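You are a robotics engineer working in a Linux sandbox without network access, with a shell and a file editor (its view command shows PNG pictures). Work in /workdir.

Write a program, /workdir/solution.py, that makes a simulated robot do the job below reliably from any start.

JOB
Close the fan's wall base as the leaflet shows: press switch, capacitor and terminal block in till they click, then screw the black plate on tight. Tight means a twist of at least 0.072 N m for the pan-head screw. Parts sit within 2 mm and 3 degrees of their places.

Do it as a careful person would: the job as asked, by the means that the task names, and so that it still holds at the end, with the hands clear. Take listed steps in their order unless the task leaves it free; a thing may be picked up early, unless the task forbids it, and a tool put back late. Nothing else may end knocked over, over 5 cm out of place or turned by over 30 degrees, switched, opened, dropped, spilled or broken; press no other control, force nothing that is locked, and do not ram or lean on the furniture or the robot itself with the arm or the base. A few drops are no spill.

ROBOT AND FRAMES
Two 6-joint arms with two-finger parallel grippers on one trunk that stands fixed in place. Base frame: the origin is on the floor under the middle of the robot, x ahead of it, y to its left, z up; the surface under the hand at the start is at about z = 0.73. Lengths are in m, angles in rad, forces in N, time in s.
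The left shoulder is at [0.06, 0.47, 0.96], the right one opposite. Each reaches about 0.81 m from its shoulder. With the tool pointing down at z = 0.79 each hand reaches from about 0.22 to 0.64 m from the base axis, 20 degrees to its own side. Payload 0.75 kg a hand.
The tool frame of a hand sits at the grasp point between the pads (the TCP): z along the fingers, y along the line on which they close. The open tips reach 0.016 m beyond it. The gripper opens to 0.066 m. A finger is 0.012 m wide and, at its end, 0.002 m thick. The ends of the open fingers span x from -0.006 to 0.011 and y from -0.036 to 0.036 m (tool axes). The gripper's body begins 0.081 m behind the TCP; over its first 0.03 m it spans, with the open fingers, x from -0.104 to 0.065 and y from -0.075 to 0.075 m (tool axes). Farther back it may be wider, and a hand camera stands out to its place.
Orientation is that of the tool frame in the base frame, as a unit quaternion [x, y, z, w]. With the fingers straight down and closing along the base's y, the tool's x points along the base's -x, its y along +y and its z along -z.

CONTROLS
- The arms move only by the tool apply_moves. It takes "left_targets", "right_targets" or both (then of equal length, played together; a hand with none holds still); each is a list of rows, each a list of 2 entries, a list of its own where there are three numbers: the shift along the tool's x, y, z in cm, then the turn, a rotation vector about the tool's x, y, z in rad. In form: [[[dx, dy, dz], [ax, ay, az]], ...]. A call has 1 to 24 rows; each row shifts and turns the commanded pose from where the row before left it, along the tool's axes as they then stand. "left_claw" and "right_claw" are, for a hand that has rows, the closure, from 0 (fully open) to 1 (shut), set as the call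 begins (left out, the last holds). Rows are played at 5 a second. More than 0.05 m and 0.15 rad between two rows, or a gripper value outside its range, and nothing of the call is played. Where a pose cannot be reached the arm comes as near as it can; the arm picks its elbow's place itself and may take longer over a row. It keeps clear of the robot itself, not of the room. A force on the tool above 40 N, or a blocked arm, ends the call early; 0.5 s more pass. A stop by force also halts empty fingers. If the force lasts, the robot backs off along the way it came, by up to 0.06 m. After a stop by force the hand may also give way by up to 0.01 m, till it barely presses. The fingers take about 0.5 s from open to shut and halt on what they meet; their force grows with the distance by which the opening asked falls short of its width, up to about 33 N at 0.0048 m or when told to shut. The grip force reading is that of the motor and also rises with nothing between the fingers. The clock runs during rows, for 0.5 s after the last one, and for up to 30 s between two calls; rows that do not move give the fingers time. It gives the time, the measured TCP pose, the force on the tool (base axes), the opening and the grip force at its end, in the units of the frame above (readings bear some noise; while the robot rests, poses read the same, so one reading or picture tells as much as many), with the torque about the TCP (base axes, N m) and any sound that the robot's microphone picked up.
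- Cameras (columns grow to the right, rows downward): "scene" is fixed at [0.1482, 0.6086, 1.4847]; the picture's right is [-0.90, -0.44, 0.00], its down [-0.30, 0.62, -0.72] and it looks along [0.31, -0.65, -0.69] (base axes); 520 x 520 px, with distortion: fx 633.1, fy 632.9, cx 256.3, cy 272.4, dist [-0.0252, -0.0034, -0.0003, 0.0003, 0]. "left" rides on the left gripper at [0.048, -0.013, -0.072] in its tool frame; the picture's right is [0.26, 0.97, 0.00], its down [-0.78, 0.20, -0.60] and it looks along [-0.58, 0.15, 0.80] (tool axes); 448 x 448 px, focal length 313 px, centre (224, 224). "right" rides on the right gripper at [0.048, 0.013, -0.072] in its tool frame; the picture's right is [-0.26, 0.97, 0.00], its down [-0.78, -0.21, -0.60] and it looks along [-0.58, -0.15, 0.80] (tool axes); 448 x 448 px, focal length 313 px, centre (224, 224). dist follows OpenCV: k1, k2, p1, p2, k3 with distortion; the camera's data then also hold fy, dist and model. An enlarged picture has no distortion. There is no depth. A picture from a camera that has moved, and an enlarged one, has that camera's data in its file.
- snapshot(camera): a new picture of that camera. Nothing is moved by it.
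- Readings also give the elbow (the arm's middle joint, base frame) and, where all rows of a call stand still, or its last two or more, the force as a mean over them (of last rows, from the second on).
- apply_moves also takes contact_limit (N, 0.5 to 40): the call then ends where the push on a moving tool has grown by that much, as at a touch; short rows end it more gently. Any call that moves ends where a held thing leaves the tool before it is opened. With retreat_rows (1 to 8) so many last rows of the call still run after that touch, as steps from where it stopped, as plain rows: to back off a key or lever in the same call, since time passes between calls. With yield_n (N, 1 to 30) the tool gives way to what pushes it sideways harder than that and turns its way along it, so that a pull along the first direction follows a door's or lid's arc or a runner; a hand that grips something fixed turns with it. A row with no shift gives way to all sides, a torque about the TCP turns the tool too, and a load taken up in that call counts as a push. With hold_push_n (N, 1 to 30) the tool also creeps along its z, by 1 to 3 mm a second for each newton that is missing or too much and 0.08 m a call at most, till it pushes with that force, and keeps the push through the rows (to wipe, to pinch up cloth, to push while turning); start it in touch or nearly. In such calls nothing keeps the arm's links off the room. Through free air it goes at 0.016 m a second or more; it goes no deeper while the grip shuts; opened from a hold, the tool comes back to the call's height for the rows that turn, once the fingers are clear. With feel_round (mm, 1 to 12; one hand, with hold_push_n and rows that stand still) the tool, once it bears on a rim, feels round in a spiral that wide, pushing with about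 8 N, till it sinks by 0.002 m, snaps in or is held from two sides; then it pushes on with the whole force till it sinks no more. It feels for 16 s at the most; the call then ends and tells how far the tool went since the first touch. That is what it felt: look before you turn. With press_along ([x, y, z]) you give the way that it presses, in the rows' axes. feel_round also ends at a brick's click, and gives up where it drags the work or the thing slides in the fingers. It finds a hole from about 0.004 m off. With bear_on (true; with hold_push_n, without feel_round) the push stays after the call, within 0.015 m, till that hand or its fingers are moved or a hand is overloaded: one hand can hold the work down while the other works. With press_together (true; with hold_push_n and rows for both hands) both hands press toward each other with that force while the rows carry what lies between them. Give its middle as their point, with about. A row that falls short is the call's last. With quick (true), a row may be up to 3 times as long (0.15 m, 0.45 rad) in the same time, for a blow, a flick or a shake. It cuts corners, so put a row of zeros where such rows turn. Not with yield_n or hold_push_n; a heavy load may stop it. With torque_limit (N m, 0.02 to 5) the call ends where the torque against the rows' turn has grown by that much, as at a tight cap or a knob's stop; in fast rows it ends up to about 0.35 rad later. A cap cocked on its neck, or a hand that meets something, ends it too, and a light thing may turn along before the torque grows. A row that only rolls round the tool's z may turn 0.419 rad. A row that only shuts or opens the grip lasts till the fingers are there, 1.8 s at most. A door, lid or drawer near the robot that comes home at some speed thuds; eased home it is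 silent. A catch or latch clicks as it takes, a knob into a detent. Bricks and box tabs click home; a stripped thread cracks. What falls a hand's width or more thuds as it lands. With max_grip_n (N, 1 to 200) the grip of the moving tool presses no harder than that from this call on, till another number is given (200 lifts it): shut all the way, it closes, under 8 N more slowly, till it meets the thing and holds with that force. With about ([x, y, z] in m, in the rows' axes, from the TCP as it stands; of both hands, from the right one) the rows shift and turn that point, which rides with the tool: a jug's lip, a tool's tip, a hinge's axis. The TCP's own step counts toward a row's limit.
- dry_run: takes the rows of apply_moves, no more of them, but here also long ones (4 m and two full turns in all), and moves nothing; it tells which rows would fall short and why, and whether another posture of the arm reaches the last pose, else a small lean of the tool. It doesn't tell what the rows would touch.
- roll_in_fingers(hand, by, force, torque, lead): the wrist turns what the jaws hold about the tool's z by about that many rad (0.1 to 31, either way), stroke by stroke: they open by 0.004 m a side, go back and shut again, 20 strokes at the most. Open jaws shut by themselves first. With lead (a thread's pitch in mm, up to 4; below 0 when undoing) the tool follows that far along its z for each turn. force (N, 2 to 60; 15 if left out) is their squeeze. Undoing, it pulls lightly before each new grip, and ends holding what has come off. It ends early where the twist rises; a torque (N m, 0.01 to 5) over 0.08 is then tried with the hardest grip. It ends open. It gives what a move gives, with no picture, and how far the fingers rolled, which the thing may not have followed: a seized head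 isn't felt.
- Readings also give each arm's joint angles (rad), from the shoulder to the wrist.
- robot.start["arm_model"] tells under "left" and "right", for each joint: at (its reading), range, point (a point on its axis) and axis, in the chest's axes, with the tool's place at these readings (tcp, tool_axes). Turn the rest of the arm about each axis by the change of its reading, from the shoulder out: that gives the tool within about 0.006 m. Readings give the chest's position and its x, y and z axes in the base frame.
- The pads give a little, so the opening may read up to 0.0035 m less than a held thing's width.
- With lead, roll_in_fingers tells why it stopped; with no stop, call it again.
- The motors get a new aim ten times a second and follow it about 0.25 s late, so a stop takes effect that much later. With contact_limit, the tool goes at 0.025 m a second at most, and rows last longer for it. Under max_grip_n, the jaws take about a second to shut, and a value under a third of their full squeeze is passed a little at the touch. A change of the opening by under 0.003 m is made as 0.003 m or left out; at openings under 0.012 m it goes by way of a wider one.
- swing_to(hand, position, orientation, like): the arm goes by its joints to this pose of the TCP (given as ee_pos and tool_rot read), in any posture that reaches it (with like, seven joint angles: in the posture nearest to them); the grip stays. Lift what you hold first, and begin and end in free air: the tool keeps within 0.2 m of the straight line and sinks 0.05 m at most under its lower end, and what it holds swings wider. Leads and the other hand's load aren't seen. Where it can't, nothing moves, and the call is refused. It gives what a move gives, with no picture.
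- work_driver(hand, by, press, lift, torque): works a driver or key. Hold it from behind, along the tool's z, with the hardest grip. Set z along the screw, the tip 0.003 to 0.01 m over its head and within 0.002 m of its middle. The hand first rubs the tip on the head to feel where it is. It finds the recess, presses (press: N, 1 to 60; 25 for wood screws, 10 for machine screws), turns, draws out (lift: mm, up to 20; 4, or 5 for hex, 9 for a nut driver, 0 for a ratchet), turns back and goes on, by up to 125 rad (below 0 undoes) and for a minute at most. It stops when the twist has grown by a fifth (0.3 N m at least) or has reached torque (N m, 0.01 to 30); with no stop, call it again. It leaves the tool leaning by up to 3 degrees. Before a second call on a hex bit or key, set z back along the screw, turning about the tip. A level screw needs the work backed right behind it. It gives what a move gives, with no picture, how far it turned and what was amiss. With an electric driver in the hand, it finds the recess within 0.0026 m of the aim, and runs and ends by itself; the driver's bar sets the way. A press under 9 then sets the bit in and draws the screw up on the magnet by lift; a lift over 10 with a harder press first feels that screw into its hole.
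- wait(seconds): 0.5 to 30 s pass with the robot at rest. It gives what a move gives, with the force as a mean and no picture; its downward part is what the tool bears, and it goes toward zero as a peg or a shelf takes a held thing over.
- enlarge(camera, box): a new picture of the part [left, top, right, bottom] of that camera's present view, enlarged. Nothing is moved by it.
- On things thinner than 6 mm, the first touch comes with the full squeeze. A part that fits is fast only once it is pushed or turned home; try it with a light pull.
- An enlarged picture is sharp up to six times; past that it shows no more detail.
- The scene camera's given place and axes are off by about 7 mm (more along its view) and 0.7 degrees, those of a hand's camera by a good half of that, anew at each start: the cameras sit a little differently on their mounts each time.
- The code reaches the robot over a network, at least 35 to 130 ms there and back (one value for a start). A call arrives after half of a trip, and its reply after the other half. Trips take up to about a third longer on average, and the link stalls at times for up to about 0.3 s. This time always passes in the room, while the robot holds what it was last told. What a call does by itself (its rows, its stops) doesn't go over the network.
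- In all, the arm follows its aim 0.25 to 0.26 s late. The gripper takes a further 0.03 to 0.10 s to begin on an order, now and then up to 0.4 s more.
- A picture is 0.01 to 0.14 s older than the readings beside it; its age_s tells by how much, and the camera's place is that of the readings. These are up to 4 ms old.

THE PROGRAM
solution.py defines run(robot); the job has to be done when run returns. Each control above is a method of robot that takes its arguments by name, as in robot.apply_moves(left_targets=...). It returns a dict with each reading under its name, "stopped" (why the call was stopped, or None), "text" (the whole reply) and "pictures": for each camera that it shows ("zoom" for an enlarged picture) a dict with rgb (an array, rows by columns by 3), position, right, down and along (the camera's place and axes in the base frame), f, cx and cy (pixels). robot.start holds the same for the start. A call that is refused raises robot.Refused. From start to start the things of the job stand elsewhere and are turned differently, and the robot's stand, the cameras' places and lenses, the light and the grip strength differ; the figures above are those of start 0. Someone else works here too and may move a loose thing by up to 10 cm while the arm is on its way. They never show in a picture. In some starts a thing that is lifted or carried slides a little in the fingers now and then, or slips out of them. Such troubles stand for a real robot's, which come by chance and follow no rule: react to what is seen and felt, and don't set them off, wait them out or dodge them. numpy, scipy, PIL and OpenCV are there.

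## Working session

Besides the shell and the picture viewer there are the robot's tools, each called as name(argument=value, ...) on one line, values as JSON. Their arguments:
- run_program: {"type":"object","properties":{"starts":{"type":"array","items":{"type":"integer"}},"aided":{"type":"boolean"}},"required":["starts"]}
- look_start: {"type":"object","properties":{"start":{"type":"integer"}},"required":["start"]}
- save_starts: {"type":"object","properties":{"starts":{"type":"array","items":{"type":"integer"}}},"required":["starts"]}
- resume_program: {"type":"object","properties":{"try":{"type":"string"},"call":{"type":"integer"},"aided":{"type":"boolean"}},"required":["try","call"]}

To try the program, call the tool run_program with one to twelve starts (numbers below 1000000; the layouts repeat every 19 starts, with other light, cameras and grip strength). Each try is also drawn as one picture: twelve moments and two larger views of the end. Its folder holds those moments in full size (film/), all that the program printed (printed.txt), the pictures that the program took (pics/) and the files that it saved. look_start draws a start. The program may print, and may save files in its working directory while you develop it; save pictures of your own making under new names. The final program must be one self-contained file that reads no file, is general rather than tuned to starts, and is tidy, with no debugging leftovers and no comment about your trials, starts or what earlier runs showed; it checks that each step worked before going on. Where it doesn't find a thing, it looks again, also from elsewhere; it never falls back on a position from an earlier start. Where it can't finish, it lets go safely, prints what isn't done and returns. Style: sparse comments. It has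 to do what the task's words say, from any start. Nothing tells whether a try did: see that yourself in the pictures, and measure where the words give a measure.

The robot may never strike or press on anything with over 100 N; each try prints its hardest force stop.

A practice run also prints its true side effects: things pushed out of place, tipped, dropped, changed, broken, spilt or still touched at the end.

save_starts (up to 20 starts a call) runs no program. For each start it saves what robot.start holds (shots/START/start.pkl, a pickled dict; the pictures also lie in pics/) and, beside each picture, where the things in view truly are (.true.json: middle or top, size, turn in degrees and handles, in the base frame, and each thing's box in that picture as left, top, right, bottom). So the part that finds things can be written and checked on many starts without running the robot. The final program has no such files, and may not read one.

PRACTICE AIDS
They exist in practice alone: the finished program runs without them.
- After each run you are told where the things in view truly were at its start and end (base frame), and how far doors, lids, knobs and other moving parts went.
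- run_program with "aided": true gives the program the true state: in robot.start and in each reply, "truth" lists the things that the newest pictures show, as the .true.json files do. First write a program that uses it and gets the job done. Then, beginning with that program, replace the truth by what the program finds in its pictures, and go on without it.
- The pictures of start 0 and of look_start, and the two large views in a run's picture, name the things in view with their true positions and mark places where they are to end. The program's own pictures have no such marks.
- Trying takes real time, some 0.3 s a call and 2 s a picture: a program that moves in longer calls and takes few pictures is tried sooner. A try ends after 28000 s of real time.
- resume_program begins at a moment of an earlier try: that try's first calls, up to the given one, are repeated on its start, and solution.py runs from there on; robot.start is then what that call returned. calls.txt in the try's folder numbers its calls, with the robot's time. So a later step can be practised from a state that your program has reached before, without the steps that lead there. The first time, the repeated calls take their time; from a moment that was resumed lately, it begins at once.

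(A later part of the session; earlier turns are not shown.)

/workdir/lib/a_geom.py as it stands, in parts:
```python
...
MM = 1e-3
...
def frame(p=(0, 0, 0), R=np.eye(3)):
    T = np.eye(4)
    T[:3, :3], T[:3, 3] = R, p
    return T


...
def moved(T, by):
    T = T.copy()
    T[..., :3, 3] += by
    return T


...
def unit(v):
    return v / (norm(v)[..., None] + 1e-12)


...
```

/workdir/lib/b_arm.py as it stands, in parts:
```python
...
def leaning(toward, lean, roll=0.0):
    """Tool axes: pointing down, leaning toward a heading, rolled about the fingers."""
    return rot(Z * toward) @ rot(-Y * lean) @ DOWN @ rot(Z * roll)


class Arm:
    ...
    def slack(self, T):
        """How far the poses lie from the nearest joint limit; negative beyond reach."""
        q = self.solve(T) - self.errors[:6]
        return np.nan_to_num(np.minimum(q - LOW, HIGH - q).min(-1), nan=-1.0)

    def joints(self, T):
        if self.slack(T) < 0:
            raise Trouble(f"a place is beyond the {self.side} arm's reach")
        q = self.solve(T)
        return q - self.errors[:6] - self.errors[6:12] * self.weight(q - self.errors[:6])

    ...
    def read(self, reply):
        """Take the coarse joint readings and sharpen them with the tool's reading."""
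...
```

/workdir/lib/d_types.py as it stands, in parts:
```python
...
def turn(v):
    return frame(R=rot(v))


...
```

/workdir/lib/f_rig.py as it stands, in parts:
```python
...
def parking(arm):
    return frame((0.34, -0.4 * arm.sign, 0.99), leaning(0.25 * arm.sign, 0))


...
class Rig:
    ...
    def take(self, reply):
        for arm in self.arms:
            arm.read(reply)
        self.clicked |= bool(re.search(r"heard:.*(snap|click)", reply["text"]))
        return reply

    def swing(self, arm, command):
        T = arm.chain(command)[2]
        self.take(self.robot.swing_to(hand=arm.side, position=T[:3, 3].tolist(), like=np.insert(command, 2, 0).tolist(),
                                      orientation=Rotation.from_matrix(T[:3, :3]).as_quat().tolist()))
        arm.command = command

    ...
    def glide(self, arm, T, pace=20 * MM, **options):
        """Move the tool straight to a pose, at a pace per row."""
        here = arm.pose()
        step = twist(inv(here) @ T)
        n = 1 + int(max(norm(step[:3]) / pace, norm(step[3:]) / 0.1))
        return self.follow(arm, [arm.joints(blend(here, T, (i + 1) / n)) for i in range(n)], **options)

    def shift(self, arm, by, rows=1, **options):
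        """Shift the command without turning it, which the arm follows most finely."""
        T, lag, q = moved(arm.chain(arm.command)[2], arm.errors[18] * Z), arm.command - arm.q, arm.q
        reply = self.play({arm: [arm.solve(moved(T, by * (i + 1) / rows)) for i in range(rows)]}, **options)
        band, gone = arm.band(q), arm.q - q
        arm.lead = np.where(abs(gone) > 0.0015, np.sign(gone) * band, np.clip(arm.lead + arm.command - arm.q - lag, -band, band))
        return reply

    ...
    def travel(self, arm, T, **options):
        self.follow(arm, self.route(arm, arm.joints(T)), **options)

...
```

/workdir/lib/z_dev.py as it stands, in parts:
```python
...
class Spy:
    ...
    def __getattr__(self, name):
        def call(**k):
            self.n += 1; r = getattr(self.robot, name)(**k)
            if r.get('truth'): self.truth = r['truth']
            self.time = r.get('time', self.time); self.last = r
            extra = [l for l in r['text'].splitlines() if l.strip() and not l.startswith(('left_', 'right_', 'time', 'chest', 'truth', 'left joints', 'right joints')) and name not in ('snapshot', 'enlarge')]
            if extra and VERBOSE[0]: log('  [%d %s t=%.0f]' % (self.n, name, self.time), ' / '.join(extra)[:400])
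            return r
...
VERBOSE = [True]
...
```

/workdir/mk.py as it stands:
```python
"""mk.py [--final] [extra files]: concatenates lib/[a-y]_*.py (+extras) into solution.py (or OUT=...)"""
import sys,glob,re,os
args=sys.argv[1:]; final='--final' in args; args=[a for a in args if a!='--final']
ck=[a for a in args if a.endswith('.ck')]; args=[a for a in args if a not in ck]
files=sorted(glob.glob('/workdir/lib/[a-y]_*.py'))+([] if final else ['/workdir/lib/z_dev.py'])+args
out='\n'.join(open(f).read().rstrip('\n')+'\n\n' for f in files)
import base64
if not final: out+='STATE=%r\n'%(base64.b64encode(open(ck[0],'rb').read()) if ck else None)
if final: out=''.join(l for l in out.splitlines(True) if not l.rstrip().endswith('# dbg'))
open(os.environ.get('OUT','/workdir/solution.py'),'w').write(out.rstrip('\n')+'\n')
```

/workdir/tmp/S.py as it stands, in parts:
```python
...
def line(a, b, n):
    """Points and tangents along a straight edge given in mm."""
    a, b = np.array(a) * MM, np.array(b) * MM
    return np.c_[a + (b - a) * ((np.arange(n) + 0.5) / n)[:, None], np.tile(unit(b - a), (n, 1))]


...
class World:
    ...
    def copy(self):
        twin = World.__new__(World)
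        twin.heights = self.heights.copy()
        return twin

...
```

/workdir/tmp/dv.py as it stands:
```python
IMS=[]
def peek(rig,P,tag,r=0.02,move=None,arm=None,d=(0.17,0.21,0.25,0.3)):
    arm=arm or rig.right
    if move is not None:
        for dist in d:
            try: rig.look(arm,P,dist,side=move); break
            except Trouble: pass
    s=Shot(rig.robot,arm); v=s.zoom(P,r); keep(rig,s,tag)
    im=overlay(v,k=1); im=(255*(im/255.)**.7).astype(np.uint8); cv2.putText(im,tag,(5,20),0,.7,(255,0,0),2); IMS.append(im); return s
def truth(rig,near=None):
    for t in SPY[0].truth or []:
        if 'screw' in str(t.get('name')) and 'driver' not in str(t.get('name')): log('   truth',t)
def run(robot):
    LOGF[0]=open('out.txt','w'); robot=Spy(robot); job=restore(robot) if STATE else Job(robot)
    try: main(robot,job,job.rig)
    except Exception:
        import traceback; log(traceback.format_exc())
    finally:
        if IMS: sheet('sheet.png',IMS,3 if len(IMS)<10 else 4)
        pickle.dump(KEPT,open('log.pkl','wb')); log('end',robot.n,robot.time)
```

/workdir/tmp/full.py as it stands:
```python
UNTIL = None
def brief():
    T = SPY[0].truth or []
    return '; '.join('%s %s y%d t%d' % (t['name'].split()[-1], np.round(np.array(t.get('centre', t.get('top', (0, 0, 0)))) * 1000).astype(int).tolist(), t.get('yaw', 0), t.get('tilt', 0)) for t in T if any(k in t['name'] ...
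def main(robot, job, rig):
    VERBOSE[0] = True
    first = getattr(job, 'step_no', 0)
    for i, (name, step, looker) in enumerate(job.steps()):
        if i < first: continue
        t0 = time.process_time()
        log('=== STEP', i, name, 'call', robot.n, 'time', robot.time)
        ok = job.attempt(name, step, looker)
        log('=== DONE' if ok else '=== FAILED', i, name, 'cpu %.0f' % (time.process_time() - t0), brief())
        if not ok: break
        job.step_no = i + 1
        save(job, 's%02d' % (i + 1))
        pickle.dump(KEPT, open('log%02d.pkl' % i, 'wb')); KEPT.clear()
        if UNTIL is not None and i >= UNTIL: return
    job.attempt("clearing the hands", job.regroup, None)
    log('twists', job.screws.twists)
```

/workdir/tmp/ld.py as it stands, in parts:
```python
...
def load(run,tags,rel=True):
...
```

```bash
cd /workdir && cut -c1-200 runs/036_start11/out.txt | grep -v "^register\|^blobs\|^notice.*nothing\|^checkpoint\|^press " | sed -n '6,260p'
```

```text
=== DONE 0 calibrating cpu 4 plate [513, -353, 748] y-90 t0; block [568, 147, 761] y-90 t0; capacitor [575, 253, 746] y91 t90; block [583, 346, 747] y-134 t90; screw [533, 292, 743] y-178 t77; screw [
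=== STEP 1 bringing the board near call 50 time 104.4
plate spot [ 0.52 -0.35  0.68  0.   -0.    0.01] score 0.67 share 1.00
plate [ 518.34 -349.77  683.63    0.12   -5.77    4.91] share 0.98
off workplace [115.5  -80.02   0.     0.     0.     6.02]
drag 0.398 5.0
gap 0.002
  short [ 16.94 -10.03   0.89   9.51  -9.59 -40.16]
  then [ 16.69 -11.41   0.82   6.97 -10.92 -59.49]
  short [ -8.61  -7.5   -1.75 -19.51  21.73 -17.6 ]
  then [ -3.05  -0.55  -1.77 -16.14  20.11 -11.17]
  short [ 16.69 -21.9   -1.32 -25.69   3.7  -43.31]
  then [ 15.91 -10.8   -0.81 -16.58  -6.98 -62.7 ]
off workplace [ 14.52 -11.7    0.     0.     0.   -82.05]
=== DONE 1 bringing the board near cpu 1 plate [388, -284, 748] y-95 t0; block [485, 209, 761] y-95 t0; capacitor [503, 314, 746] y86 t90; block [520, 406, 747] y-139 t90; screw [464, 358, 742] y128 t
=== STEP 2 finding the parts call 84 time 173.2
notice switch [494.18 213.76 761.85] share 0.92 score 0.42 body 1.51 <block 5mm tilt 0>
notice capacitor [499.68 308.1  751.29] share 0.93 score 0.55 body 1.56 <capacitor 5mm tilt 90>
notice terminal block [516.57 402.41 752.09] share 0.83 score 0.47 body 2.61 <block 11mm tilt 90>
notice screw [470.18 361.33 744.35] share 0.75 score 0.43 body 2.20 <screw 2mm tilt 78>
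notice screw [476.34 258.23 744.35] share 0.65 score 0.39 body 2.01 <screw 4mm tilt 78>
notice screw [458.9  356.71 749.35] share 0.81 score 0.45 body 2.35 <screw 7mm tilt 78>
notice screw [504.79 410.69 744.35] share 0.46 score 0.31 body 0.21 <block 17mm tilt 90>
notice screw [508.01 405.62 744.35] share 0.52 score 0.35 body 1.00 <block 8mm tilt 90>
notice screw [478.97 405.04 744.35] share 0.78 score 0.38 body 2.17 <screw 3mm tilt 78>
=== DONE 2 finding the parts cpu 4 plate [388, -284, 748] y-95 t0; block [485, 209, 761] y-95 t0; capacitor [503, 314, 746] y86 t90; block [520, 406, 747] y-139 t90; screw [464, 358, 742] y128 t78; sc
=== STEP 3 pressing in the switch call 100 time 183.1
locate switch [487.06 211.47 768.03] [-0.02 -0.    1.  ] share 0.69 score 0.35 sure 0.14 <block 8mm tilt 0>
grounded 0.972 -0.773
plan switch direct 1.00 chosen 1.00 here 1.00 last 1.00 lean 0 None
pregrasp [-0.86 -0.22 -0.64] share 0.80
grip 32.8 of 33.6 [ 0.78 -0.24  0.35]
hold [-0.88  1.04 -0.24] [-1.58  0.09  1.11] share 0.92 gap 32.8
hold [-0.4   0.77 -0.27] [-0.1   0.09  0.04] share 0.93 gap 32.8
bring slack 0.42 ends 5.0 rest 42.8
down [-0.31 60.84 60.34]
down [ 0.4  60.09 55.49]
down [-0.66 60.79 48.83]
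down [-0.95 61.44 43.31]
down [ 0.13 61.08 41.53]
lean [-0.92 61.77 37.5 ]
lean [-1.19 61.91 35.6 ]
lean [-1.46 62.06 34.77]
hold [-0.41  0.23 -0.33] [ 0.01  0.   -0.09] share 0.89 gap 32.8
bring slack 0.42 ends 4.8 rest 42.3
down [ 0.86 59.28 61.45]
down [ 0.21 60.71 55.13]
down [ 1.48 59.89 51.14]
down [-0.94 60.91 43.6 ]
down [-0.28 60.42 39.63]
lean [-0.86 60.78 34.13]
lean [-0.51 60.3  33.51]
  [180 apply_moves t=312] heard: snap
=== DONE 3 pressing in the switch cpu 2 plate [387, -283, 748] y-95 t0; block [417, 87, 763] y175 t0; capacitor [502, 315, 746] y86 t90; block [519, 407, 747] y-139 t90; screw [464, 358, 742] y128 t78
=== STEP 4 pressing in the capacitor call 182 time 314.6
locate capacitor [504.15 316.78 744.58] [ 1.   -0.07  0.02] share 0.79 score 0.51 sure 0.70 <capacitor 3mm tilt 90>
grounded 1.392 -1.324
plan capacitor direct -0.90 chosen 0.42 here 1.00 last 1.00 lean 35 [ 0.5   0.3   0.76  1.41 -0.82 -0.82]
pregrasp [-0.2   0.34 -0.91] share 0.99
grip 22.9 of 23.8 [ 0.24  0.06 -0.64]
hold [-0.41 -1.19 -0.84] [0.17 0.02 0.69] share 1.00 gap 22.9
hold [ 0.02 -0.03 -0.08] [ 0.01 -0.05 -0.01] share 1.00 gap 22.9
bring slack 0.46 ends 19.7 rest 17.5
locate capacitor [499.33 301.37 755.64] [0.87 0.49 0.02] share 0.83 score 0.54 sure 0.14 <capacitor 3mm tilt 90>
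grounded 2.074 -1.256
plan capacitor direct 0.25 chosen 0.25 here 1.00 last 1.00 lean 45 None
pregrasp [-0.58  1.22 -1.02] share 0.99
grip 12.8 of 13.8 [ 0.54 -0.07 -0.22]
hold [-0.16 -0.73  0.54] [-1.13 -0.11  0.61] share 0.98 gap 12.8
hold [ 0.51 -1.27  1.03] [-0.02 -0.19  0.05] share 0.77 gap 12.8
bring slack 0.46 ends 3.5 rest 5.0
down [ 0.71  7.62 41.67]
down [-0.59  5.13 38.77]
lean [ 0.26  6.63 31.13]
  [272 apply_moves t=477] stops so far: 1, the hardest at 41 N / stopped in row 3 (left hand): the force on the tool passed its limit at 41 N (the readings are from after the stop); the commanded pose
  [273 swing_to t=478] stops so far: 1, the hardest at 41 N
TROUBLE pressing in the capacitor : a move was stopped: stopped in row 3 (left hand): the force on the tool passed its limit at 41 N (the readings are from after the stop); the commanded pose is now t
  [274 swing_to t=478] stops so far: 1, the hardest at 41 N
  [275 apply_moves t=480] stops so far: 1, the hardest at 41 N
  [276 apply_moves t=482] stops so far: 1, the hardest at 41 N
  [277 swing_to t=482] stops so far: 1, the hardest at 41 N
  [278 apply_moves t=488] stops so far: 1, the hardest at 41 N
  [279 apply_moves t=489] stops so far: 1, the hardest at 41 N
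  [280 apply_moves t=494] stops so far: 1, the hardest at 41 N
  [283 apply_moves t=497] stops so far: 1, the hardest at 41 N
  [285 apply_moves t=502] stops so far: 1, the hardest at 41 N
  [287 apply_moves t=507] stops so far: 1, the hardest at 41 N
locate capacitor [414.82  35.29 770.78] [-0.03 -0.   -1.  ] share 0.73 score 0.49 sure 0.12 <capacitor 3mm tilt 180>
grounded 2.005 None
plan capacitor direct -0.90 chosen 0.43 here 0.90 last 1.00 lean 40 [0.5  0.3  0.76 0.66 1.82 1.82]
  [289 apply_moves t=514] stops so far: 1, the hardest at 41 N
  [290 apply_moves t=515] stops so far: 1, the hardest at 41 N
pregrasp [ 0.53 -0.51 -1.02] share 0.73
  [292 apply_moves t=516] stops so far: 1, the hardest at 41 N
  [293 apply_moves t=517] stops so far: 1, the hardest at 41 N
  [294 apply_moves t=519] stops so far: 1, the hardest at 41 N
  [295 apply_moves t=520] stops so far: 1, the hardest at 41 N
  [296 apply_moves t=522] stops so far: 1, the hardest at 41 N
  [297 apply_moves t=523] stops so far: 1, the hardest at 41 N
  [298 apply_moves t=525] stops so far: 1, the hardest at 41 N
  [299 apply_moves t=526] stops so far: 1, the hardest at 41 N
  [300 apply_moves t=527] stops so far: 1, the hardest at 41 N
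  [301 apply_moves t=528] stops so far: 1, the hardest at 41 N
  [302 apply_moves t=530] stops so far: 1, the hardest at 41 N
grip 12.8 of 13.8 [0.01 0.91 0.76]
  [303 apply_moves t=531] stops so far: 1, the hardest at 41 N
hold [ 0.31 -1.3   0.26] [ 1.17 -0.07 -0.37] share 0.86 gap 12.8
  [305 apply_moves t=537] stops so far: 1, the hardest at 41 N
  [306 apply_moves t=539] stops so far: 1, the hardest at 41 N
  [307 apply_moves t=540] stops so far: 1, the hardest at 41 N
hold [-0.94 -3.58  0.23] [-1.52  0.02  0.78] share 0.98 gap 12.8
bring slack 0.46 ends 14.9 rest 25.1
  [309 apply_moves t=541] stops so far: 1, the hardest at 41 N
  [310 apply_moves t=543] stops so far: 1, the hardest at 41 N
  [311 apply_moves t=545] stops so far: 1, the hardest at 41 N
  [312 apply_moves t=547] stops so far: 1, the hardest at 41 N
  [313 apply_moves t=548] stops so far: 1, the hardest at 41 N
  [314 apply_moves t=550] stops so far: 1, the hardest at 41 N
  [315 apply_moves t=556] stops so far: 1, the hardest at 41 N
  [316 apply_moves t=556] stops so far: 1, the hardest at 41 N
  [318 apply_moves t=562] stops so far: 1, the hardest at 41 N
  [320 apply_moves t=567] stops so far: 1, the hardest at 41 N
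  [321 apply_moves t=568] stops so far: 1, the hardest at 41 N
locate capacitor [499.43 299.03 755.92] [0.63 0.78 0.01] share 0.83 score 0.57 sure 0.15 <capacitor 3mm tilt 90>
grounded 0.636 -0.977
plan capacitor direct 0.94 chosen 0.94 here 1.00 last 1.00 lean 50 None
  [323 apply_moves t=575] stops so far: 1, the hardest at 41 N
  [324 apply_moves t=579] stops so far: 1, the hardest at 41 N
  [325 apply_moves t=580] stops so far: 1, the hardest at 41 N
pregrasp [-1.3  -1.09 -1.28] share 1.00
  [327 apply_moves t=582] stops so far: 1, the hardest at 41 N
  [328 apply_moves t=583] stops so far: 1, the hardest at 41 N
  [329 apply_moves t=584] stops so far: 1, the hardest at 41 N
  [330 apply_moves t=586] stops so far: 1, the hardest at 41 N
  [331 apply_moves t=587] stops so far: 1, the hardest at 41 N
  [332 apply_moves t=588] stops so far: 1, the hardest at 41 N
  [333 apply_moves t=590] stops so far: 1, the hardest at 41 N
  [334 apply_moves t=590] stops so far: 1, the hardest at 41 N
  [335 apply_moves t=592] stops so far: 1, the hardest at 41 N
  [336 apply_moves t=593] stops so far: 1, the hardest at 41 N
grip 12.8 of 13.8 [ 0.01 -0.5   0.1 ]
  [337 apply_moves t=595] stops so far: 1, the hardest at 41 N
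hold [0.31 1.27 0.26] [-0.12 -0.01 -0.02] share 0.96 gap 12.8
  [339 apply_moves t=600] stops so far: 1, the hardest at 41 N
  [340 apply_moves t=606] stops so far: 1, the hardest at 41 N
  [341 apply_moves t=606] stops so far: 1, the hardest at 41 N
  [343 apply_moves t=608] stops so far: 1, the hardest at 41 N
  [344 apply_moves t=609] stops so far: 1, the hardest at 41 N
hold [0.43 0.38 0.14] [ 0.08 -0.05 -0.14] share 0.80 gap 12.8
bring slack 0.43 ends 2.2 rest 10.0
  [346 apply_moves t=610] stops so far: 1, the hardest at 41 N
  [347 apply_moves t=611] stops so far: 1, the hardest at 41 N
down [ 0.3   5.62 41.42]
  [348 apply_moves t=612] stops so far: 1, the hardest at 41 N
  [349 apply_moves t=613] stops so far: 1, the hardest at 41 N
  [350 apply_moves t=614] stops so far: 1, the hardest at 41 N
down [ 0.2   6.24 37.52]
  [351 apply_moves t=617] stops so far: 1, the hardest at 41 N
lean [-1.26  6.86 33.27]
  [352 apply_moves t=618] stops so far: 1, the hardest at 41 N
  [353 apply_moves t=620] stops so far: 1, the hardest at 41 N
  [354 apply_moves t=622] stops so far: 1, the hardest at 41 N
  [355 apply_moves t=628] stops so far: 1, the hardest at 41 N
  [356 apply_moves t=632] stops so far: 1, the hardest at 41 N
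  [357 apply_moves t=634] stops so far: 1, the hardest at 41 N
  [358 apply_moves t=635] stops so far: 1, the hardest at 41 N
  [359 apply_moves t=636] stops so far: 1, the hardest at 41 N
  [360 apply_moves t=637] stops so far: 1, the hardest at 41 N
  [361 apply_moves t=638] stops so far: 1, the hardest at 41 N
  [362 apply_moves t=640] stops so far: 1, the hardest at 41 N
  [363 apply_moves t=641] stops so far: 1, the hardest at 41 N
  [364 apply_moves t=642] stops so far: 1, the hardest at 41 N
  [365 apply_moves t=643] heard: snap / stops so far: 1, the hardest at 41 N
  [366 apply_moves t=644] stops so far: 1, the hardest at 41 N
  [367 apply_moves t=646] stops so far: 1, the hardest at 41 N
=== DONE 4 pressing in the capacitor cpu 11 plate [387, -282, 748] y-95 t0; block [417, 88, 763] y175 t0; capacitor [412, 34, 772] y85 t0; block [519, 407, 747] y-139 t90; screw [464, 359, 742] y128 t
=== STEP 5 pressing in the terminal block call 367 time 646.2
  [368 apply_moves t=650] stops so far: 1, the hardest at 41 N
  [370 apply_moves t=654] stops so far: 1, the hardest at 41 N
  [372 apply_moves t=659] stops so far: 1, the hardest at 41 N
  [373 apply_moves t=662] stops so far: 1, the hardest at 41 N
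locate terminal block [520.27 409.4  746.13] [-0.66  0.75  0.01] share 0.90 score 0.47 sure 1.07 <block 3mm tilt 90>
grounded 0.774 -0.873
plan terminal block direct 0.30 chosen 0.48 here 1.00 last 1.00 lean 45 [0.5  0.3  0.75 0.   0.   0.35]
  [375 apply_moves t=669] stops so far: 1, the hardest at 41 N
  [376 apply_moves t=670] stops so far: 1, the hardest at 41 N
pregrasp [-0.08  0.41 -0.92] share 0.77
  [378 apply_moves t=672] stops so far: 1, the hardest at 41 N
  [379 apply_moves t=674] stops so far: 1, the hardest at 41 N
  [380 apply_moves t=675] stops so far: 1, the hardest at 41 N
  [381 apply_moves t=676] stops so far: 1, the hardest at 41 N
  [382 apply_moves t=678] stops so far: 1, the hardest at 41 N
  [383 apply_moves t=680] stops so far: 1, the hardest at 41 N
  [384 apply_moves t=681] stops so far: 1, the hardest at 41 N
  [385 apply_moves t=682] stops so far: 1, the hardest at 41 N
  [386 apply_moves t=684] stops so far: 1, the hardest at 41 N
  [387 apply_moves t=685] stops so far: 1, the hardest at 41 N
  [388 apply_moves t=686] stops so far: 1, the hardest at 41 N
  [389 apply_moves t=688] stops so far: 1, the hardest at 41 N
grip 39.3 of 40.0 [-1.55 -0.28  0.94]
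  [390 apply_moves t=690] stops so far: 1, the hardest at 41 N
hold [-0.45 -2.46 -1.39] [-0.62 -0.09  0.88] share 0.96 gap 39.1
  [392 apply_moves t=695] stops so far: 1, the hardest at 41 N
  [393 apply_moves t=698] stops so far: 1, the hardest at 41 N
  [394 apply_moves t=700] stops so far: 1, the hardest at 41 N
hold [-0.22  0.15 -0.07] [-0.14  0.03  0.13] share 0.91 gap 39.1
bring slack 0.35 ends 7.6 rest 20.2
  [396 apply_moves t=701] stops so far: 1, the hardest at 41 N
  [397 apply_moves t=702] stops so far: 1, the hardest at 41 N
  [398 apply_moves t=704] stops so far: 1, the hardest at 41 N
  [399 apply_moves t=706] stops so far: 1, the hardest at 41 N
  [400 apply_moves t=712] stops so far: 1, the hardest at 41 N
  [401 apply_moves t=714] stops so far: 1, the hardest at 41 N
  [403 apply_moves t=719] stops so far: 1, the hardest at 41 N
  [405 apply_moves t=724] stops so far: 1, the hardest at 41 N
  [406 apply_moves t=725] stops so far: 1, the hardest at 41 N
locate terminal block [500.34 299.4  749.24] [-0.02 -0.    1.  ] share 1.00 score 0.50 sure 0.90 <block 3mm tilt 0>
grounded 1.143 -0.765
plan terminal block direct 1.00 chosen 1.00 here 1.00 last 1.00 lean 10 None
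  [408 apply_moves t=733] stops so far: 1, the hardest at 41 N
  [409 apply_moves t=734] stops so far: 1, the hardest at 41 N
  [410 apply_moves t=736] stops so far: 1, the hardest at 41 N
pregrasp [-0.04  0.1  -0.74] share 0.93
  [412 apply_moves t=737] stops so far: 1, the hardest at 41 N
  [413 apply_moves t=738] stops so far: 1, the hardest at 41 N
  [414 apply_moves t=740] stops so far: 1, the hardest at 41 N
  [415 apply_moves t=741] stops so far: 1, the hardest at 41 N
  [416 apply_moves t=742] stops so far: 1, the hardest at 41 N
  [417 apply_moves t=744] stops so far: 1, the hardest at 41 N
  [418 apply_moves t=745] stops so far: 1, the hardest at 41 N
  [419 apply_moves t=746] stops so far: 1, the hardest at 41 N
  [420 apply_moves t=747] stops so far: 1, the hardest at 41 N
  [421 apply_moves t=748] stops so far: 1, the hardest at 41 N
  [422 apply_moves t=750] stops so far: 1, the hardest at 41 N
grip 15.1 of 16.0 [0.13 0.16 1.3 ]
  [423 apply_moves t=751] stops so far: 1, the hardest at 41 N
hold [ 0.44  0.34 -0.55] [ 0.08 -0.12 -0.51] share 1.00 gap 15.1
  [425 apply_moves t=757] stops so far: 1, the hardest at 41 N
  [426 apply_moves t=761] stops so far: 1, the hardest at 41 N
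  [428 apply_moves t=763] stops so far: 1, the hardest at 41 N
  [429 apply_moves t=764] stops so far: 1, the hardest at 41 N
hold [ 0.38 -1.39  0.09] [ 0.08 -0.11  2.08] share 0.81 gap 15.1
bring slack 0.26 ends 7.0 rest 35.5
  [431 apply_moves t=765] stops so far: 1, the hardest at 41 N
  [432 apply_moves t=766] stops so far: 1, the hardest at 41 N
  [433 apply_moves t=768] stops so far: 1, the hardest at 41 N
  [434 apply_moves t=769] stops so far: 1, the hardest at 41 N
down [  0.33 -48.3   41.7 ]
  [435 apply_moves t=770] stops so far: 1, the hardest at 41 N
down [ -0.51 -47.81  37.06]
  [436 apply_moves t=773] stops so far: 1, the hardest at 41 N
lean [ -0.3  -47.5   30.65]
  [437 apply_moves t=774] stops so far: 1, the hardest at 41 N
  [438 apply_moves t=776] stops so far: 1, the hardest at 41 N
  [439 apply_moves t=778] stops so far: 1, the hardest at 41 N
```

```bash
cd /workdir && cut -c1-200 runs/036_start0/out.txt | grep -v "^blobs\|^notice.*nothing\|^checkpoint\|^press " | sed -n '18,200p'
```

```text
=== DONE 0 calibrating cpu 4 plate [481, -304, 748] y176 t0; block [593, 128, 756] y-18 t90; capacitor [463, 116, 746] y-152 t90; block [591, 313, 747] y-136 t90; screw [542, 237, 743] y-41 t77; screw
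=== STEP 1 bringing the board near call 50 time 104.9
plate spot [ 0.47 -0.31  0.68 -0.02 -0.02 -1.64] score 0.43 share 0.68
plate [  470.7   -305.22   681.14    -9.64    30.79 -1632.91] share 0.59
off workplace [104.97 -84.88   0.     0.     0.     2.12]
drag 0.4 0.0
gap 0.002
  short [ 16.58  -8.51   1.46   2.58 -13.4  -32.31]
  then [ 11.32  -7.66   1.78   4.17 -14.42 -46.79]
  short [ -6.97  -2.17  -0.68  -9.24  15.29 -14.29]
  then [ -5.66  -2.09  -1.24 -15.88  22.04  -8.46]
  short [ 18.61 -17.3    0.56 -23.93   1.82 -41.83]
  then [ 16.33 -11.95   1.35 -20.23  -6.21 -57.12]
register right 0 unsure 11.9 share 0.98 odd 3.9
register right 0 unsure 1.1 share 0.91 odd 2.6
off workplace [ 16.75 -12.37   0.     0.     0.   -68.16]
register left 0 unsure 5.0 share 0.98 odd 0.9
register left 0 unsure 1.1 share 0.98 odd 1.1
=== DONE 1 bringing the board near cpu 1 plate [374, -230, 748] y172 t0; block [519, 193, 756] y-15 t90; capacitor [387, 191, 746] y-157 t90; block [531, 377, 747] y-141 t90; screw [476, 306, 742] y4 
=== STEP 2 finding the parts call 84 time 173.1
register left 1 unsure 3.5 share 0.97 odd 1.4
notice switch [514.05 365.18 752.85] share 0.42 score 0.25 body 4.32 <block 10mm tilt 90>
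notice switch [530.78 379.2  752.85] share 0.47 score 0.26 body 4.29 <block 12mm tilt 90>
notice switch [513.3  193.64 752.85] share 0.85 score 0.31 body 1.28 <block 12mm tilt 90>
notice capacitor [514.6  396.78 751.29] share 0.43 score 0.26 body 0.76 <block 18mm tilt 90>
notice terminal block [529.28 376.56 752.09] share 0.73 score 0.56 body 2.38 <block 12mm tilt 90>
notice screw [529.56 263.17 744.35] share 0.86 score 0.47 body 1.44 <screw 9mm tilt 77>
notice screw [301.76 227.25 735.35] share 0.99 score 0.47 body 2.26 <screw 6mm tilt 78>
notice screw [465.32 308.66 744.35] share 0.88 score 0.37 body 1.88 <screw 7mm tilt 78>
notice screw [518.57 263.29 750.35] share 0.82 score 0.45 body 1.83 <screw 12mm tilt 77>
notice screw [389.29 201.53 744.35] share 0.52 score 0.40 body 0.46 <capacitor 9mm tilt 90>
notice screw [455.94 393.96 744.35] share 0.94 score 0.43 body 1.84 <screw 7mm tilt 78>
register left 1 unsure 1.3 share 0.98 odd 2.4
register left 1 unsure 1.2 share 1.00 odd 2.0
register left 1 unsure 1.1 share 1.00 odd 1.2
register left 1 unsure 1.2 share 0.94 odd 1.4
notice capacitor [387.48 188.97 751.29] share 0.89 score 0.65 body 5.43 <capacitor 8mm tilt 90>
=== DONE 2 finding the parts cpu 7 plate [374, -230, 748] y172 t0; block [519, 193, 756] y-15 t90; capacitor [387, 191, 746] y-157 t90; block [531, 377, 747] y-141 t90; screw [476, 306, 742] y4 t78; s
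=== STEP 3 pressing in the switch call 112 time 196.4
locate switch [513.89 183.62 754.89] [ 0.02 -1.   -0.  ] share 0.74 score 0.35 sure 0.54 <block 11mm tilt 90>
grounded 0.971 -0.914
plan switch direct -0.90 chosen 0.24 here 1.00 last 1.00 lean 25 [0.48 0.26 0.76 0.   2.22 2.22]
pregrasp [-0.71 -0.69 -1.25] share 0.87
grip 32.8 of 33.6 [ 3.06 -2.03  3.67]
hold [-0.02 -1.13 -0.27] [-2.32 -0.04 -0.43] share 0.97 gap 32.8
hold [-0.61  2.91 -0.74] [-0.45 -0.05  0.27] share 0.93 gap 32.8
bring slack 0.38 ends 10.7 rest 23.2
locate switch [478.89 259.48 754.77] [0.02 1.   0.05] share 0.79 score 0.40 sure 0.49 <block 8mm tilt 90>
grounded 3.059 -1.028
plan switch direct 0.49 chosen 0.49 here 1.00 last 1.00 lean 45 None
pregrasp [ 0.24 -0.16 -0.16] share 0.85
grip 32.8 of 33.6 [-2.61  0.79 -1.97]
hold [-0.29  0.86 -1.75] [ 0.   -0.22  0.76] share 0.95 gap 32.8
register left 0 unsure 2.0 share 0.82 odd 1.2
hold [-0.02  0.08 -0.06] [ 0.03 -0.04 -0.19] share 0.88 gap 32.8
bring slack 0.46 ends 5.0 rest 7.2
down [ 0.05 60.75 59.89]
down [-0.5  60.83 53.98]
down [-1.06 58.75 47.75]
down [ 0.14 60.71 44.89]
down [ 0.11 60.2  40.45]
lean [-0.81 60.82 35.75]
lean [-0.64 60.64 35.32]
lean [-0.59 60.45 35.24]
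register left 0 unsure 2.0 share 0.90 odd 0.7
hold [0.04 0.17 0.11] [-0.01 -0.    0.03] share 0.89 gap 32.8
bring slack 0.46 ends 5.0 rest 7.1
down [ 2.29 59.11 60.45]
down [-1.02 60.64 54.43]
down [ 0.38 59.89 50.26]
down [-0.21 59.9  44.42]
down [ 1.41 58.81 41.34]
lean [-0.4  60.66 33.24]
  [226 apply_moves t=397] heard: snap
=== DONE 3 pressing in the switch cpu 5 plate [374, -230, 748] y172 t0; block [428, 90, 763] y86 t0; capacitor [387, 191, 746] y-157 t90; block [531, 377, 747] y-141 t90; screw [476, 306, 742] y4 t78;
=== STEP 4 pressing in the capacitor call 228 time 399.8
locate capacitor [381.86 189.48 746.64] [-0.4   0.92 -0.01] share 0.77 score 0.49 sure 0.52 <capacitor 5mm tilt 90>
grounded 6.177 -1.234
plan capacitor direct 0.50 chosen 0.50 here 1.00 last 1.00 lean 51 None
pregrasp [ 0.67 -0.56 -1.61] share 0.72
grip 35.6 of 35.8 [0.02 1.1  0.62]
hold [-2.73  1.07  4.75] [-0.07 -0.29  0.31] share 0.98 gap 35.6
register left 0 unsure 2.1 share 0.98 odd 0.9
hold [ 0.3  -2.17 -2.66] [-0.96  0.1  -0.83] share 0.89 gap 35.3
bring slack 0.45 ends 9.6 rest 9.8
down [-0.08  6.6  41.48]
down [ 0.34  6.12 35.59]
lean [ 0.45  5.96 33.8 ]
  [276 apply_moves t=492] heard: snap
=== DONE 4 pressing in the capacitor cpu 4 plate [374, -230, 748] y172 t0; block [429, 89, 763] y86 t0; capacitor [425, 35, 772] y85 t1; block [531, 377, 747] y-141 t90; screw [475, 306, 742] y4 t78; 
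=== STEP 5 pressing in the terminal block call 278 time 495.1
locate terminal block [526.55 375.35 746.76] [-0.63  0.78 -0.02] share 0.91 score 0.47 sure 1.01 <block 5mm tilt 90>
grounded 1.187 -0.242
plan terminal block direct 0.40 chosen 0.48 here 1.00 last 1.00 lean 45 [0.5  0.38 0.75 0.   0.   1.05]
pregrasp [ 0.47  0.42 -0.43] share 0.77
grip 39.2 of 40.0 [-1.45 -0.96  0.49]
hold [-0.48 -1.61 -0.65] [ 0.88 -0.25  0.02] share 0.91 gap 39.2
hold [-0.59  1.47 -0.31] [1.81 0.02 1.9 ] share 0.92 gap 39.2
bring slack 0.52 ends 9.8 rest 21.3
locate terminal block [498.57 380.24 749.92] [-0.    0.01  1.  ] share 0.96 score 0.48 sure 0.80 <block 4mm tilt 0>
grounded 0.419 -0.083
plan terminal block direct 1.00 chosen 1.00 here 1.00 last 1.00 lean 10 None
pregrasp [-0.52 -0.14 -0.52] share 0.75
grip 15.1 of 16.0 [ 0.89 -0.66  0.3 ]
hold [-0.26  0.12 -0.19] [-0.35 -0.26 -0.13] share 1.00 gap 15.1
register left 0 unsure 2.0 share 1.00 odd 0.9
hold [ 0.03  0.12 -0.04] [-0.   -0.02 -0.  ] share 0.98 gap 15.1
bring slack 0.23 ends 4.4 rest 33.4
down [ -0.03 -48.67  41.89]
down [  0.06 -48.07  37.78]
lean [ -1.46 -46.98  30.45]
  [358 apply_moves t=631] heard: snap
=== DONE 5 pressing in the terminal block cpu 6 plate [374, -230, 748] y172 t0; block [428, 90, 763] y86 t0; capacitor [424, 36, 772] y85 t1; block [420, -18, 771] y-94 t0; screw [475, 306, 742] y4 t7
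=== STEP 6 laying the plate on call 360 time 634.1
register right 0 unsure 5.0 share 0.94 odd 1.5
plate spot [ 0.37 -0.23  0.68 -0.01 -0.01 -1.71] score 0.50 share 0.72
plate [  365.48  -230.69   682.62    -0.02    10.31 -1712.3 ] share 0.72
plate pregrasp [-0.41 -0.85 -0.22  5.93 -0.34  2.19] 0.829
plate hold [ 1.12 -1.32  0.96 -1.78 -5.84  0.38] share 1.00 gap 27.2
plate hold [  0.05  -2.64  -2.01 -14.44   0.02   0.23] share 1.00 gap 27.2
plate hover [-0.35  0.94 13.01  1.67  3.17 -0.83]
plate low [ 0.16  2.45  6.51 18.36  1.57  6.4 ]
plate lean [ 0.32  1.59  6.64  6.4  -2.72  4.73]
plate wiggle [ 0.23  1.51  6.61  3.3  -0.29  5.38]
plate wiggle [ 0.18  3.51  6.27 15.34 -4.28  1.07]
register right 0 unsure 3.7 share 0.76 odd 2.7
register right 0 unsure 1.4 share 0.52 odd 1.1
register right 0 unsure 1.1 share 0.58 odd 2.1
plate seat [-1.91  1.52  4.07 32.08 28.23 -5.05] share 0.50 heights -0.4 8.7 [{'name': 'black hanger plate', 'centre': [0.424, 0.035, 0.799], 'size': [0.25, 0.129, 0.018], 'yaw': -94.0, 'tilt': 1, 'fo
TROUBLE laying the plate on : the plate does not lie inside the rim call 406
register right 0 unsure 4.9 share 0.49 odd 2.3
register right 0 unsure 18.4 share 0.48 odd 2.0
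register right 0 unsure 39.9 share 0.47 odd 2.6
register right 0 unsure 66.4 share 0.51 odd 2.7
register right 0 unsure 1.3 share 0.40 odd 1.7
register right 0 unsure 70.8 share 0.42 odd 2.1
register right 0 unsure 113.3 share 0.49 odd 2.3
register right 0 unsure 155.3 share 0.38 odd 1.5
register right 0 unsure 198.6 share 0.44 odd 2.7
TROUBLE laying the plate on : the housing is nowhere to be seen call 439
register right 0 unsure 243.9 share 0.49 odd 2.1
register right 0 unsure 244.6 share 0.51 odd 1.9
register right 0 unsure 1.2 share 0.44 odd 3.1
register right 0 unsure 35.4 share 0.53 odd 2.7
register right 0 unsure 1.2 share 0.45 odd 1.9
register right 0 unsure 53.1 share 0.47 odd 2.3
register right 0 unsure 88.5 share 0.50 odd 2.1
register right 0 unsure 125.1 share 0.39 odd 0.8
register right 0 unsure 164.1 share 0.42 odd 2.3
TROUBLE laying the plate on : the housing is nowhere to be seen call 472
register right 0 unsure 205.7 share 0.48 odd 1.6
register right 0 unsure 206.4 share 0.47 odd 1.2
register right 0 unsure 209.4 share 0.45 odd 2.3
register right 0 unsure 216.1 share 0.49 odd 2.1
register right 0 unsure 227.4 share 0.40 odd 1.0
register right 0 unsure 244.0 share 0.41 odd 2.1
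register right 0 unsure 266.1 share 0.47 odd 2.0
register right 0 unsure 293.5 share 0.37 odd 1.0
register right 0 unsure 325.8 share 0.42 odd 2.5
TROUBLE laying the plate on : the housing is nowhere to be seen call 506
register right 0 unsure 362.7 share 0.49 odd 1.8
register right 0 unsure 363.1 share 0.51 odd 1.0
register right 0 unsure 1.2 share 0.42 odd 3.0
register right 0 unsure 35.4 share 0.54 odd 2.4
register right 0 unsure 1.2 share 0.44 odd 1.8
register right 0 unsure 53.1 share 0.46 odd 2.2
register right 0 unsure 88.5 share 0.50 odd 2.2
register right 0 unsure 125.1 share 0.38 odd 0.7
register right 0 unsure 164.1 share 0.41 odd 2.3
TROUBLE laying the plate on : the housing is nowhere to be seen call 539
=== FAILED 6 laying the plate on cpu 19 plate [424, 35, 799] y-94 t1; block [428, 90, 763] y86 t0; capacitor [424, 36, 772] y85 t1; block [420, -18, 771] y-94 t0; screw [476, 306, 742] y4 t78; screw [
twists {}
end 543 961.8
```

```bash
cd /workdir
python - <<'EOF'
import re
s=open('lib/z_dev.py').read()
s=s.replace("""            if extra and VERBOSE[0]""","""            extra = [l for l in extra if not l.startswith('stops so far')]
            if extra and VERBOSE[0]""")
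open('lib/z_dev.py','w').write(s)
EOF
cat > tmp/x40.py <<'EOF'
def main(robot, job, rig):
    rng = np.random.default_rng(1); arm = rig.left; D = []
    for a in rig.arms: rig.swing(a, a.joints(parking(a)))
    poses = [frame((0.43, -0.06, 0.86), leaning(-0.9, 0.7, 0)), frame((0.45, 0.3, 0.82), leaning(0.8, 0.6, 0)), frame((0.42, 0.1, 0.86), leaning(-0.8, 0.0, 1.0))]
    for k, T in enumerate(poses):
        if arm.slack(T) < 0: T = T @ turn(Z * np.pi)
        rig.travel(arm, moved(T, Z * 0.04), gap=0.008); r = rig.glide(arm, T, pace=10 * MM, rest=1)
        def note(r, kind, by=0 * Z): D.append(dict(k=k, kind=kind, by=by, cmd=arm.command.copy(), q=arm.q.copy(), t=r['time'], pos=r['left_ee_pos'], f=r['left_contact_force'], m=r['left_ft_torque'], raw=r['left_joint angles'], quat=r['left_tool_rot']))
        note(r, 'start'); total = np.zeros(3)
        for i in range(4): note(rig.take(robot.wait(seconds=0.5 * 2 ** i)), 'wait')
        for run_ in range(16):
            d = unit(rng.normal(size=3) - total / 0.012); size = rng.choice([0.7, 1.5, 3]) * MM
            for j in range(rng.integers(3, 7)):
                total += d * size
                note(rig.shift(arm, d * size, 1, rest=1), 'shift', d * size)
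            if run_ % 4 == 3:
                for s in (0.5, 2, 6): note(rig.take(robot.wait(seconds=s)), 'wait')
    pickle.dump(D, open('servo.pkl', 'wb'))
EOF
python mk.py tmp/dv.py tmp/x40.py && python chk.py
```

```text
(no output)
```

run_program(starts=[4,11], aided=true)

```text
start 4: the program ran to its end; ended at 416 s after 282 calls; force stops 0; side effects: none; picture: runs/037_start4/film.png
truly, at the start (base frame, m): black hanger plate middle [0.453, -0.48, 0.748], turned -105.0 degrees; rotary switch block middle [0.535, 0.052, 0.761], turned -117.0 degrees; plug-in capacitor middle [0.549, 0.179, 0.746], turned -123.0 degrees; terminal block middle [0.469, 0.218, 0.747], turned -166.0 degrees; pan-head screw middle [0.407, 0.019, 0.742], turned -69.0 degrees; pan-head screw middle [0.356, -0.01, 0.733], turned -27.0 degrees; pan-head screw middle [0.552, 0.24, 0.742], turned 70.0 degrees; pan-head screw middle [0.521, 0.244, 0.742], turned -113.0 degrees; green screwdriver middle [0.401, 0.147, 0.754], turned -90.0 degrees; open base housing middle [0.463, -0.154, 0.769], turned -90.0 degrees; cradle board middle [0.463, -0.158, 0.749], turned -90.0 degrees; wall base leaflet middle [0.688, -0.142, 0.863], turned -87.0 degrees
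truly, at the end (base frame, m): black hanger plate middle [0.453, -0.48, 0.748], turned -105.0 degrees; rotary switch block middle [0.535, 0.052, 0.761], turned -117.0 degrees; plug-in capacitor middle [0.549, 0.179, 0.746], turned -123.0 degrees; terminal block middle [0.469, 0.218, 0.747], turned -166.0 degrees; pan-head screw middle [0.407, 0.019, 0.742], turned -69.0 degrees; pan-head screw middle [0.356, -0.01, 0.733], turned -27.0 degrees; pan-head screw middle [0.552, 0.24, 0.742], turned 70.0 degrees; pan-head screw middle [0.521, 0.244, 0.742], turned -113.0 degrees; green screwdriver middle [0.401, 0.147, 0.754], turned -90.0 degrees; open base housing middle [0.463, -0.154, 0.769], turned -90.0 degrees; cradle board middle [0.463, -0.158, 0.749], turned -90.0 degrees; blue shorts middle [0.702, 0.233, 0.763], its own corners (two of the hem, then the upper outer ends) [[0.754, 0.224, 0.731], [0.749, 0.341, 0.731], [0.641, 0.356, 0.733], [0.614, 0.206, 0.733]], the middle of its top edge [0.685, 0.311, 0.731], 18% lying open; wall base leaflet middle [0.688, -0.142, 0.863], turned -87.0 degrees; yellow t-shirt middle [0.68, -0.553, 0.765], its own corners (two of the hem, then the upper outer ends) [[0.76, -0.557, 0.732], [0.684, -0.576, 0.731], [0.663, -0.454, 0.731], [0.74, -0.626, 0.733]], the middle of its top edge [0.588, -0.5, 0.732], 17% lying open

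start 11: the program ran to its end; ended at 389 s after 282 calls; force stops 0; side effects: none; picture: runs/037_start11/film.png
truly, at the start (base frame, m): black hanger plate middle [0.513, -0.353, 0.748], turned -90.0 degrees; rotary switch block middle [0.568, 0.147, 0.761], turned -90.0 degrees; plug-in capacitor middle [0.575, 0.253, 0.746], turned 91.0 degrees; terminal block middle [0.583, 0.346, 0.747], turned -134.0 degrees; pan-head screw middle [0.533, 0.292, 0.743], turned -178.0 degrees; pan-head screw middle [0.536, 0.342, 0.743], turned -19.0 degrees; pan-head screw middle [0.549, 0.194, 0.743], turned 150.0 degrees; pan-head screw middle [0.625, 0.128, 0.733], turned -113.0 degrees; green screwdriver middle [0.451, 0.247, 0.754], turned -90.0 degrees; open base housing middle [0.513, -0.054, 0.769], turned -90.0 degrees; cradle board middle [0.513, -0.058, 0.749], turned -90.0 degrees
truly, at the end (base frame, m): black hanger plate middle [0.513, -0.353, 0.748], turned -90.0 degrees; rotary switch block middle [0.568, 0.147, 0.761], turned -90.0 degrees; plug-in capacitor middle [0.575, 0.253, 0.746], turned 91.0 degrees; terminal block middle [0.583, 0.346, 0.747], turned -134.0 degrees; pan-head screw middle [0.533, 0.292, 0.743], turned -178.0 degrees; pan-head screw middle [0.536, 0.342, 0.743], turned -19.0 degrees; pan-head screw middle [0.549, 0.194, 0.743], turned 150.0 degrees; pan-head screw middle [0.625, 0.128, 0.733], turned -113.0 degrees; open base housing middle [0.513, -0.054, 0.769], turned -90.0 degrees; green screwdriver middle [0.451, 0.247, 0.754], turned -90.0 degrees; cradle board middle [0.513, -0.058, 0.749], turned -90.0 degrees; wall base leaflet middle [0.757, -0.111, 0.863], turned -94.0 degrees; blue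 shorts middle [0.752, 0.333, 0.763], its own corners (two of the hem, then the upper outer ends) [[0.804, 0.324, 0.731], [0.799, 0.441, 0.731], [0.691, 0.456, 0.733], [0.664, 0.306, 0.733]], the middle of its top edge [0.735, 0.411, 0.731], 18% lying open
```

```bash
cd /workdir && OUT=tmp/S.py python mk.py && cat > tmp/plot.py <<'EOF'
import numpy as np, cv2
def plot(series, w=1500, h=230, title=''):
    im=np.full((h,w,3),255,np.uint8); xs=np.concatenate([s[0] for s in series]); ys=np.concatenate([s[1] for s in series])
    x0,x1,y0,y1=xs.min(),xs.max(),ys.min(),ys.max()
    f=lambda x,y:np.c_[40+(x-x0)/(x1-x0+1e-9)*(w-50),h-15-(y-y0)/(y1-y0+1e-9)*(h-35)].astype(np.int32)
    st=[s for s in (0.1,.2,.5,1,2,5,10,20,50,100) if (y1-y0)/s<9][0]
    for y in np.arange(np.ceil(y0/st)*st,y1,st):
        p=f(np.array([x0,x1]),np.array([y,y])); cv2.line(im,tuple(p[0]),tuple(p[1]),(225,225,225)); cv2.putText(im,'%g'%round(y,2),(0,p[0][1]+4),0,.35,(0,0,0))
    for s,c in zip(series,[(200,0,0),(0,0,220),(0,150,0),(0,150,200),(150,0,150)]):
        p=f(np.asarray(s[0]),np.asarray(s[1]))
        if len(s)<3: cv2.polylines(im,[p],False,c,1,cv2.LINE_AA)
        for a in p: cv2.circle(im,tuple(a),2,c,-1)
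    cv2.putText(im,title,(50,12),0,.45,(0,0,0)); return im
EOF
cat > tmp/t40.py <<'EOF'
from S import *; from plot import plot
D=pickle.load(open('/workdir/runs/037_start%s/servo.pkl'%sys.argv[1],'rb')); k=int(sys.argv[2])
D=[d for d in D if d['k']==k]; c=np.array([d['cmd'] for d in D])*1000; q=np.array([d['q'] for d in D])*1000; t=np.array([d['t'] for d in D])
ims=[plot([(t,c[:,j]-c[0,j]),(t,q[:,j]-q[0,j]),(t,c[:,j]-q[:,j]-np.median(c[:,j]-q[:,j]))],h=200,title='j%d cmd(blue) q(red) lag(green) median lag %.1f'%(j+1,np.median(c[:,j]-q[:,j]))) for j in range(6)]
cv2.imwrite('/workdir/tmp/out.png',np.vstack(ims))
EOF
cd tmp && python t40.py 4 0
```

```text
(no output)
```

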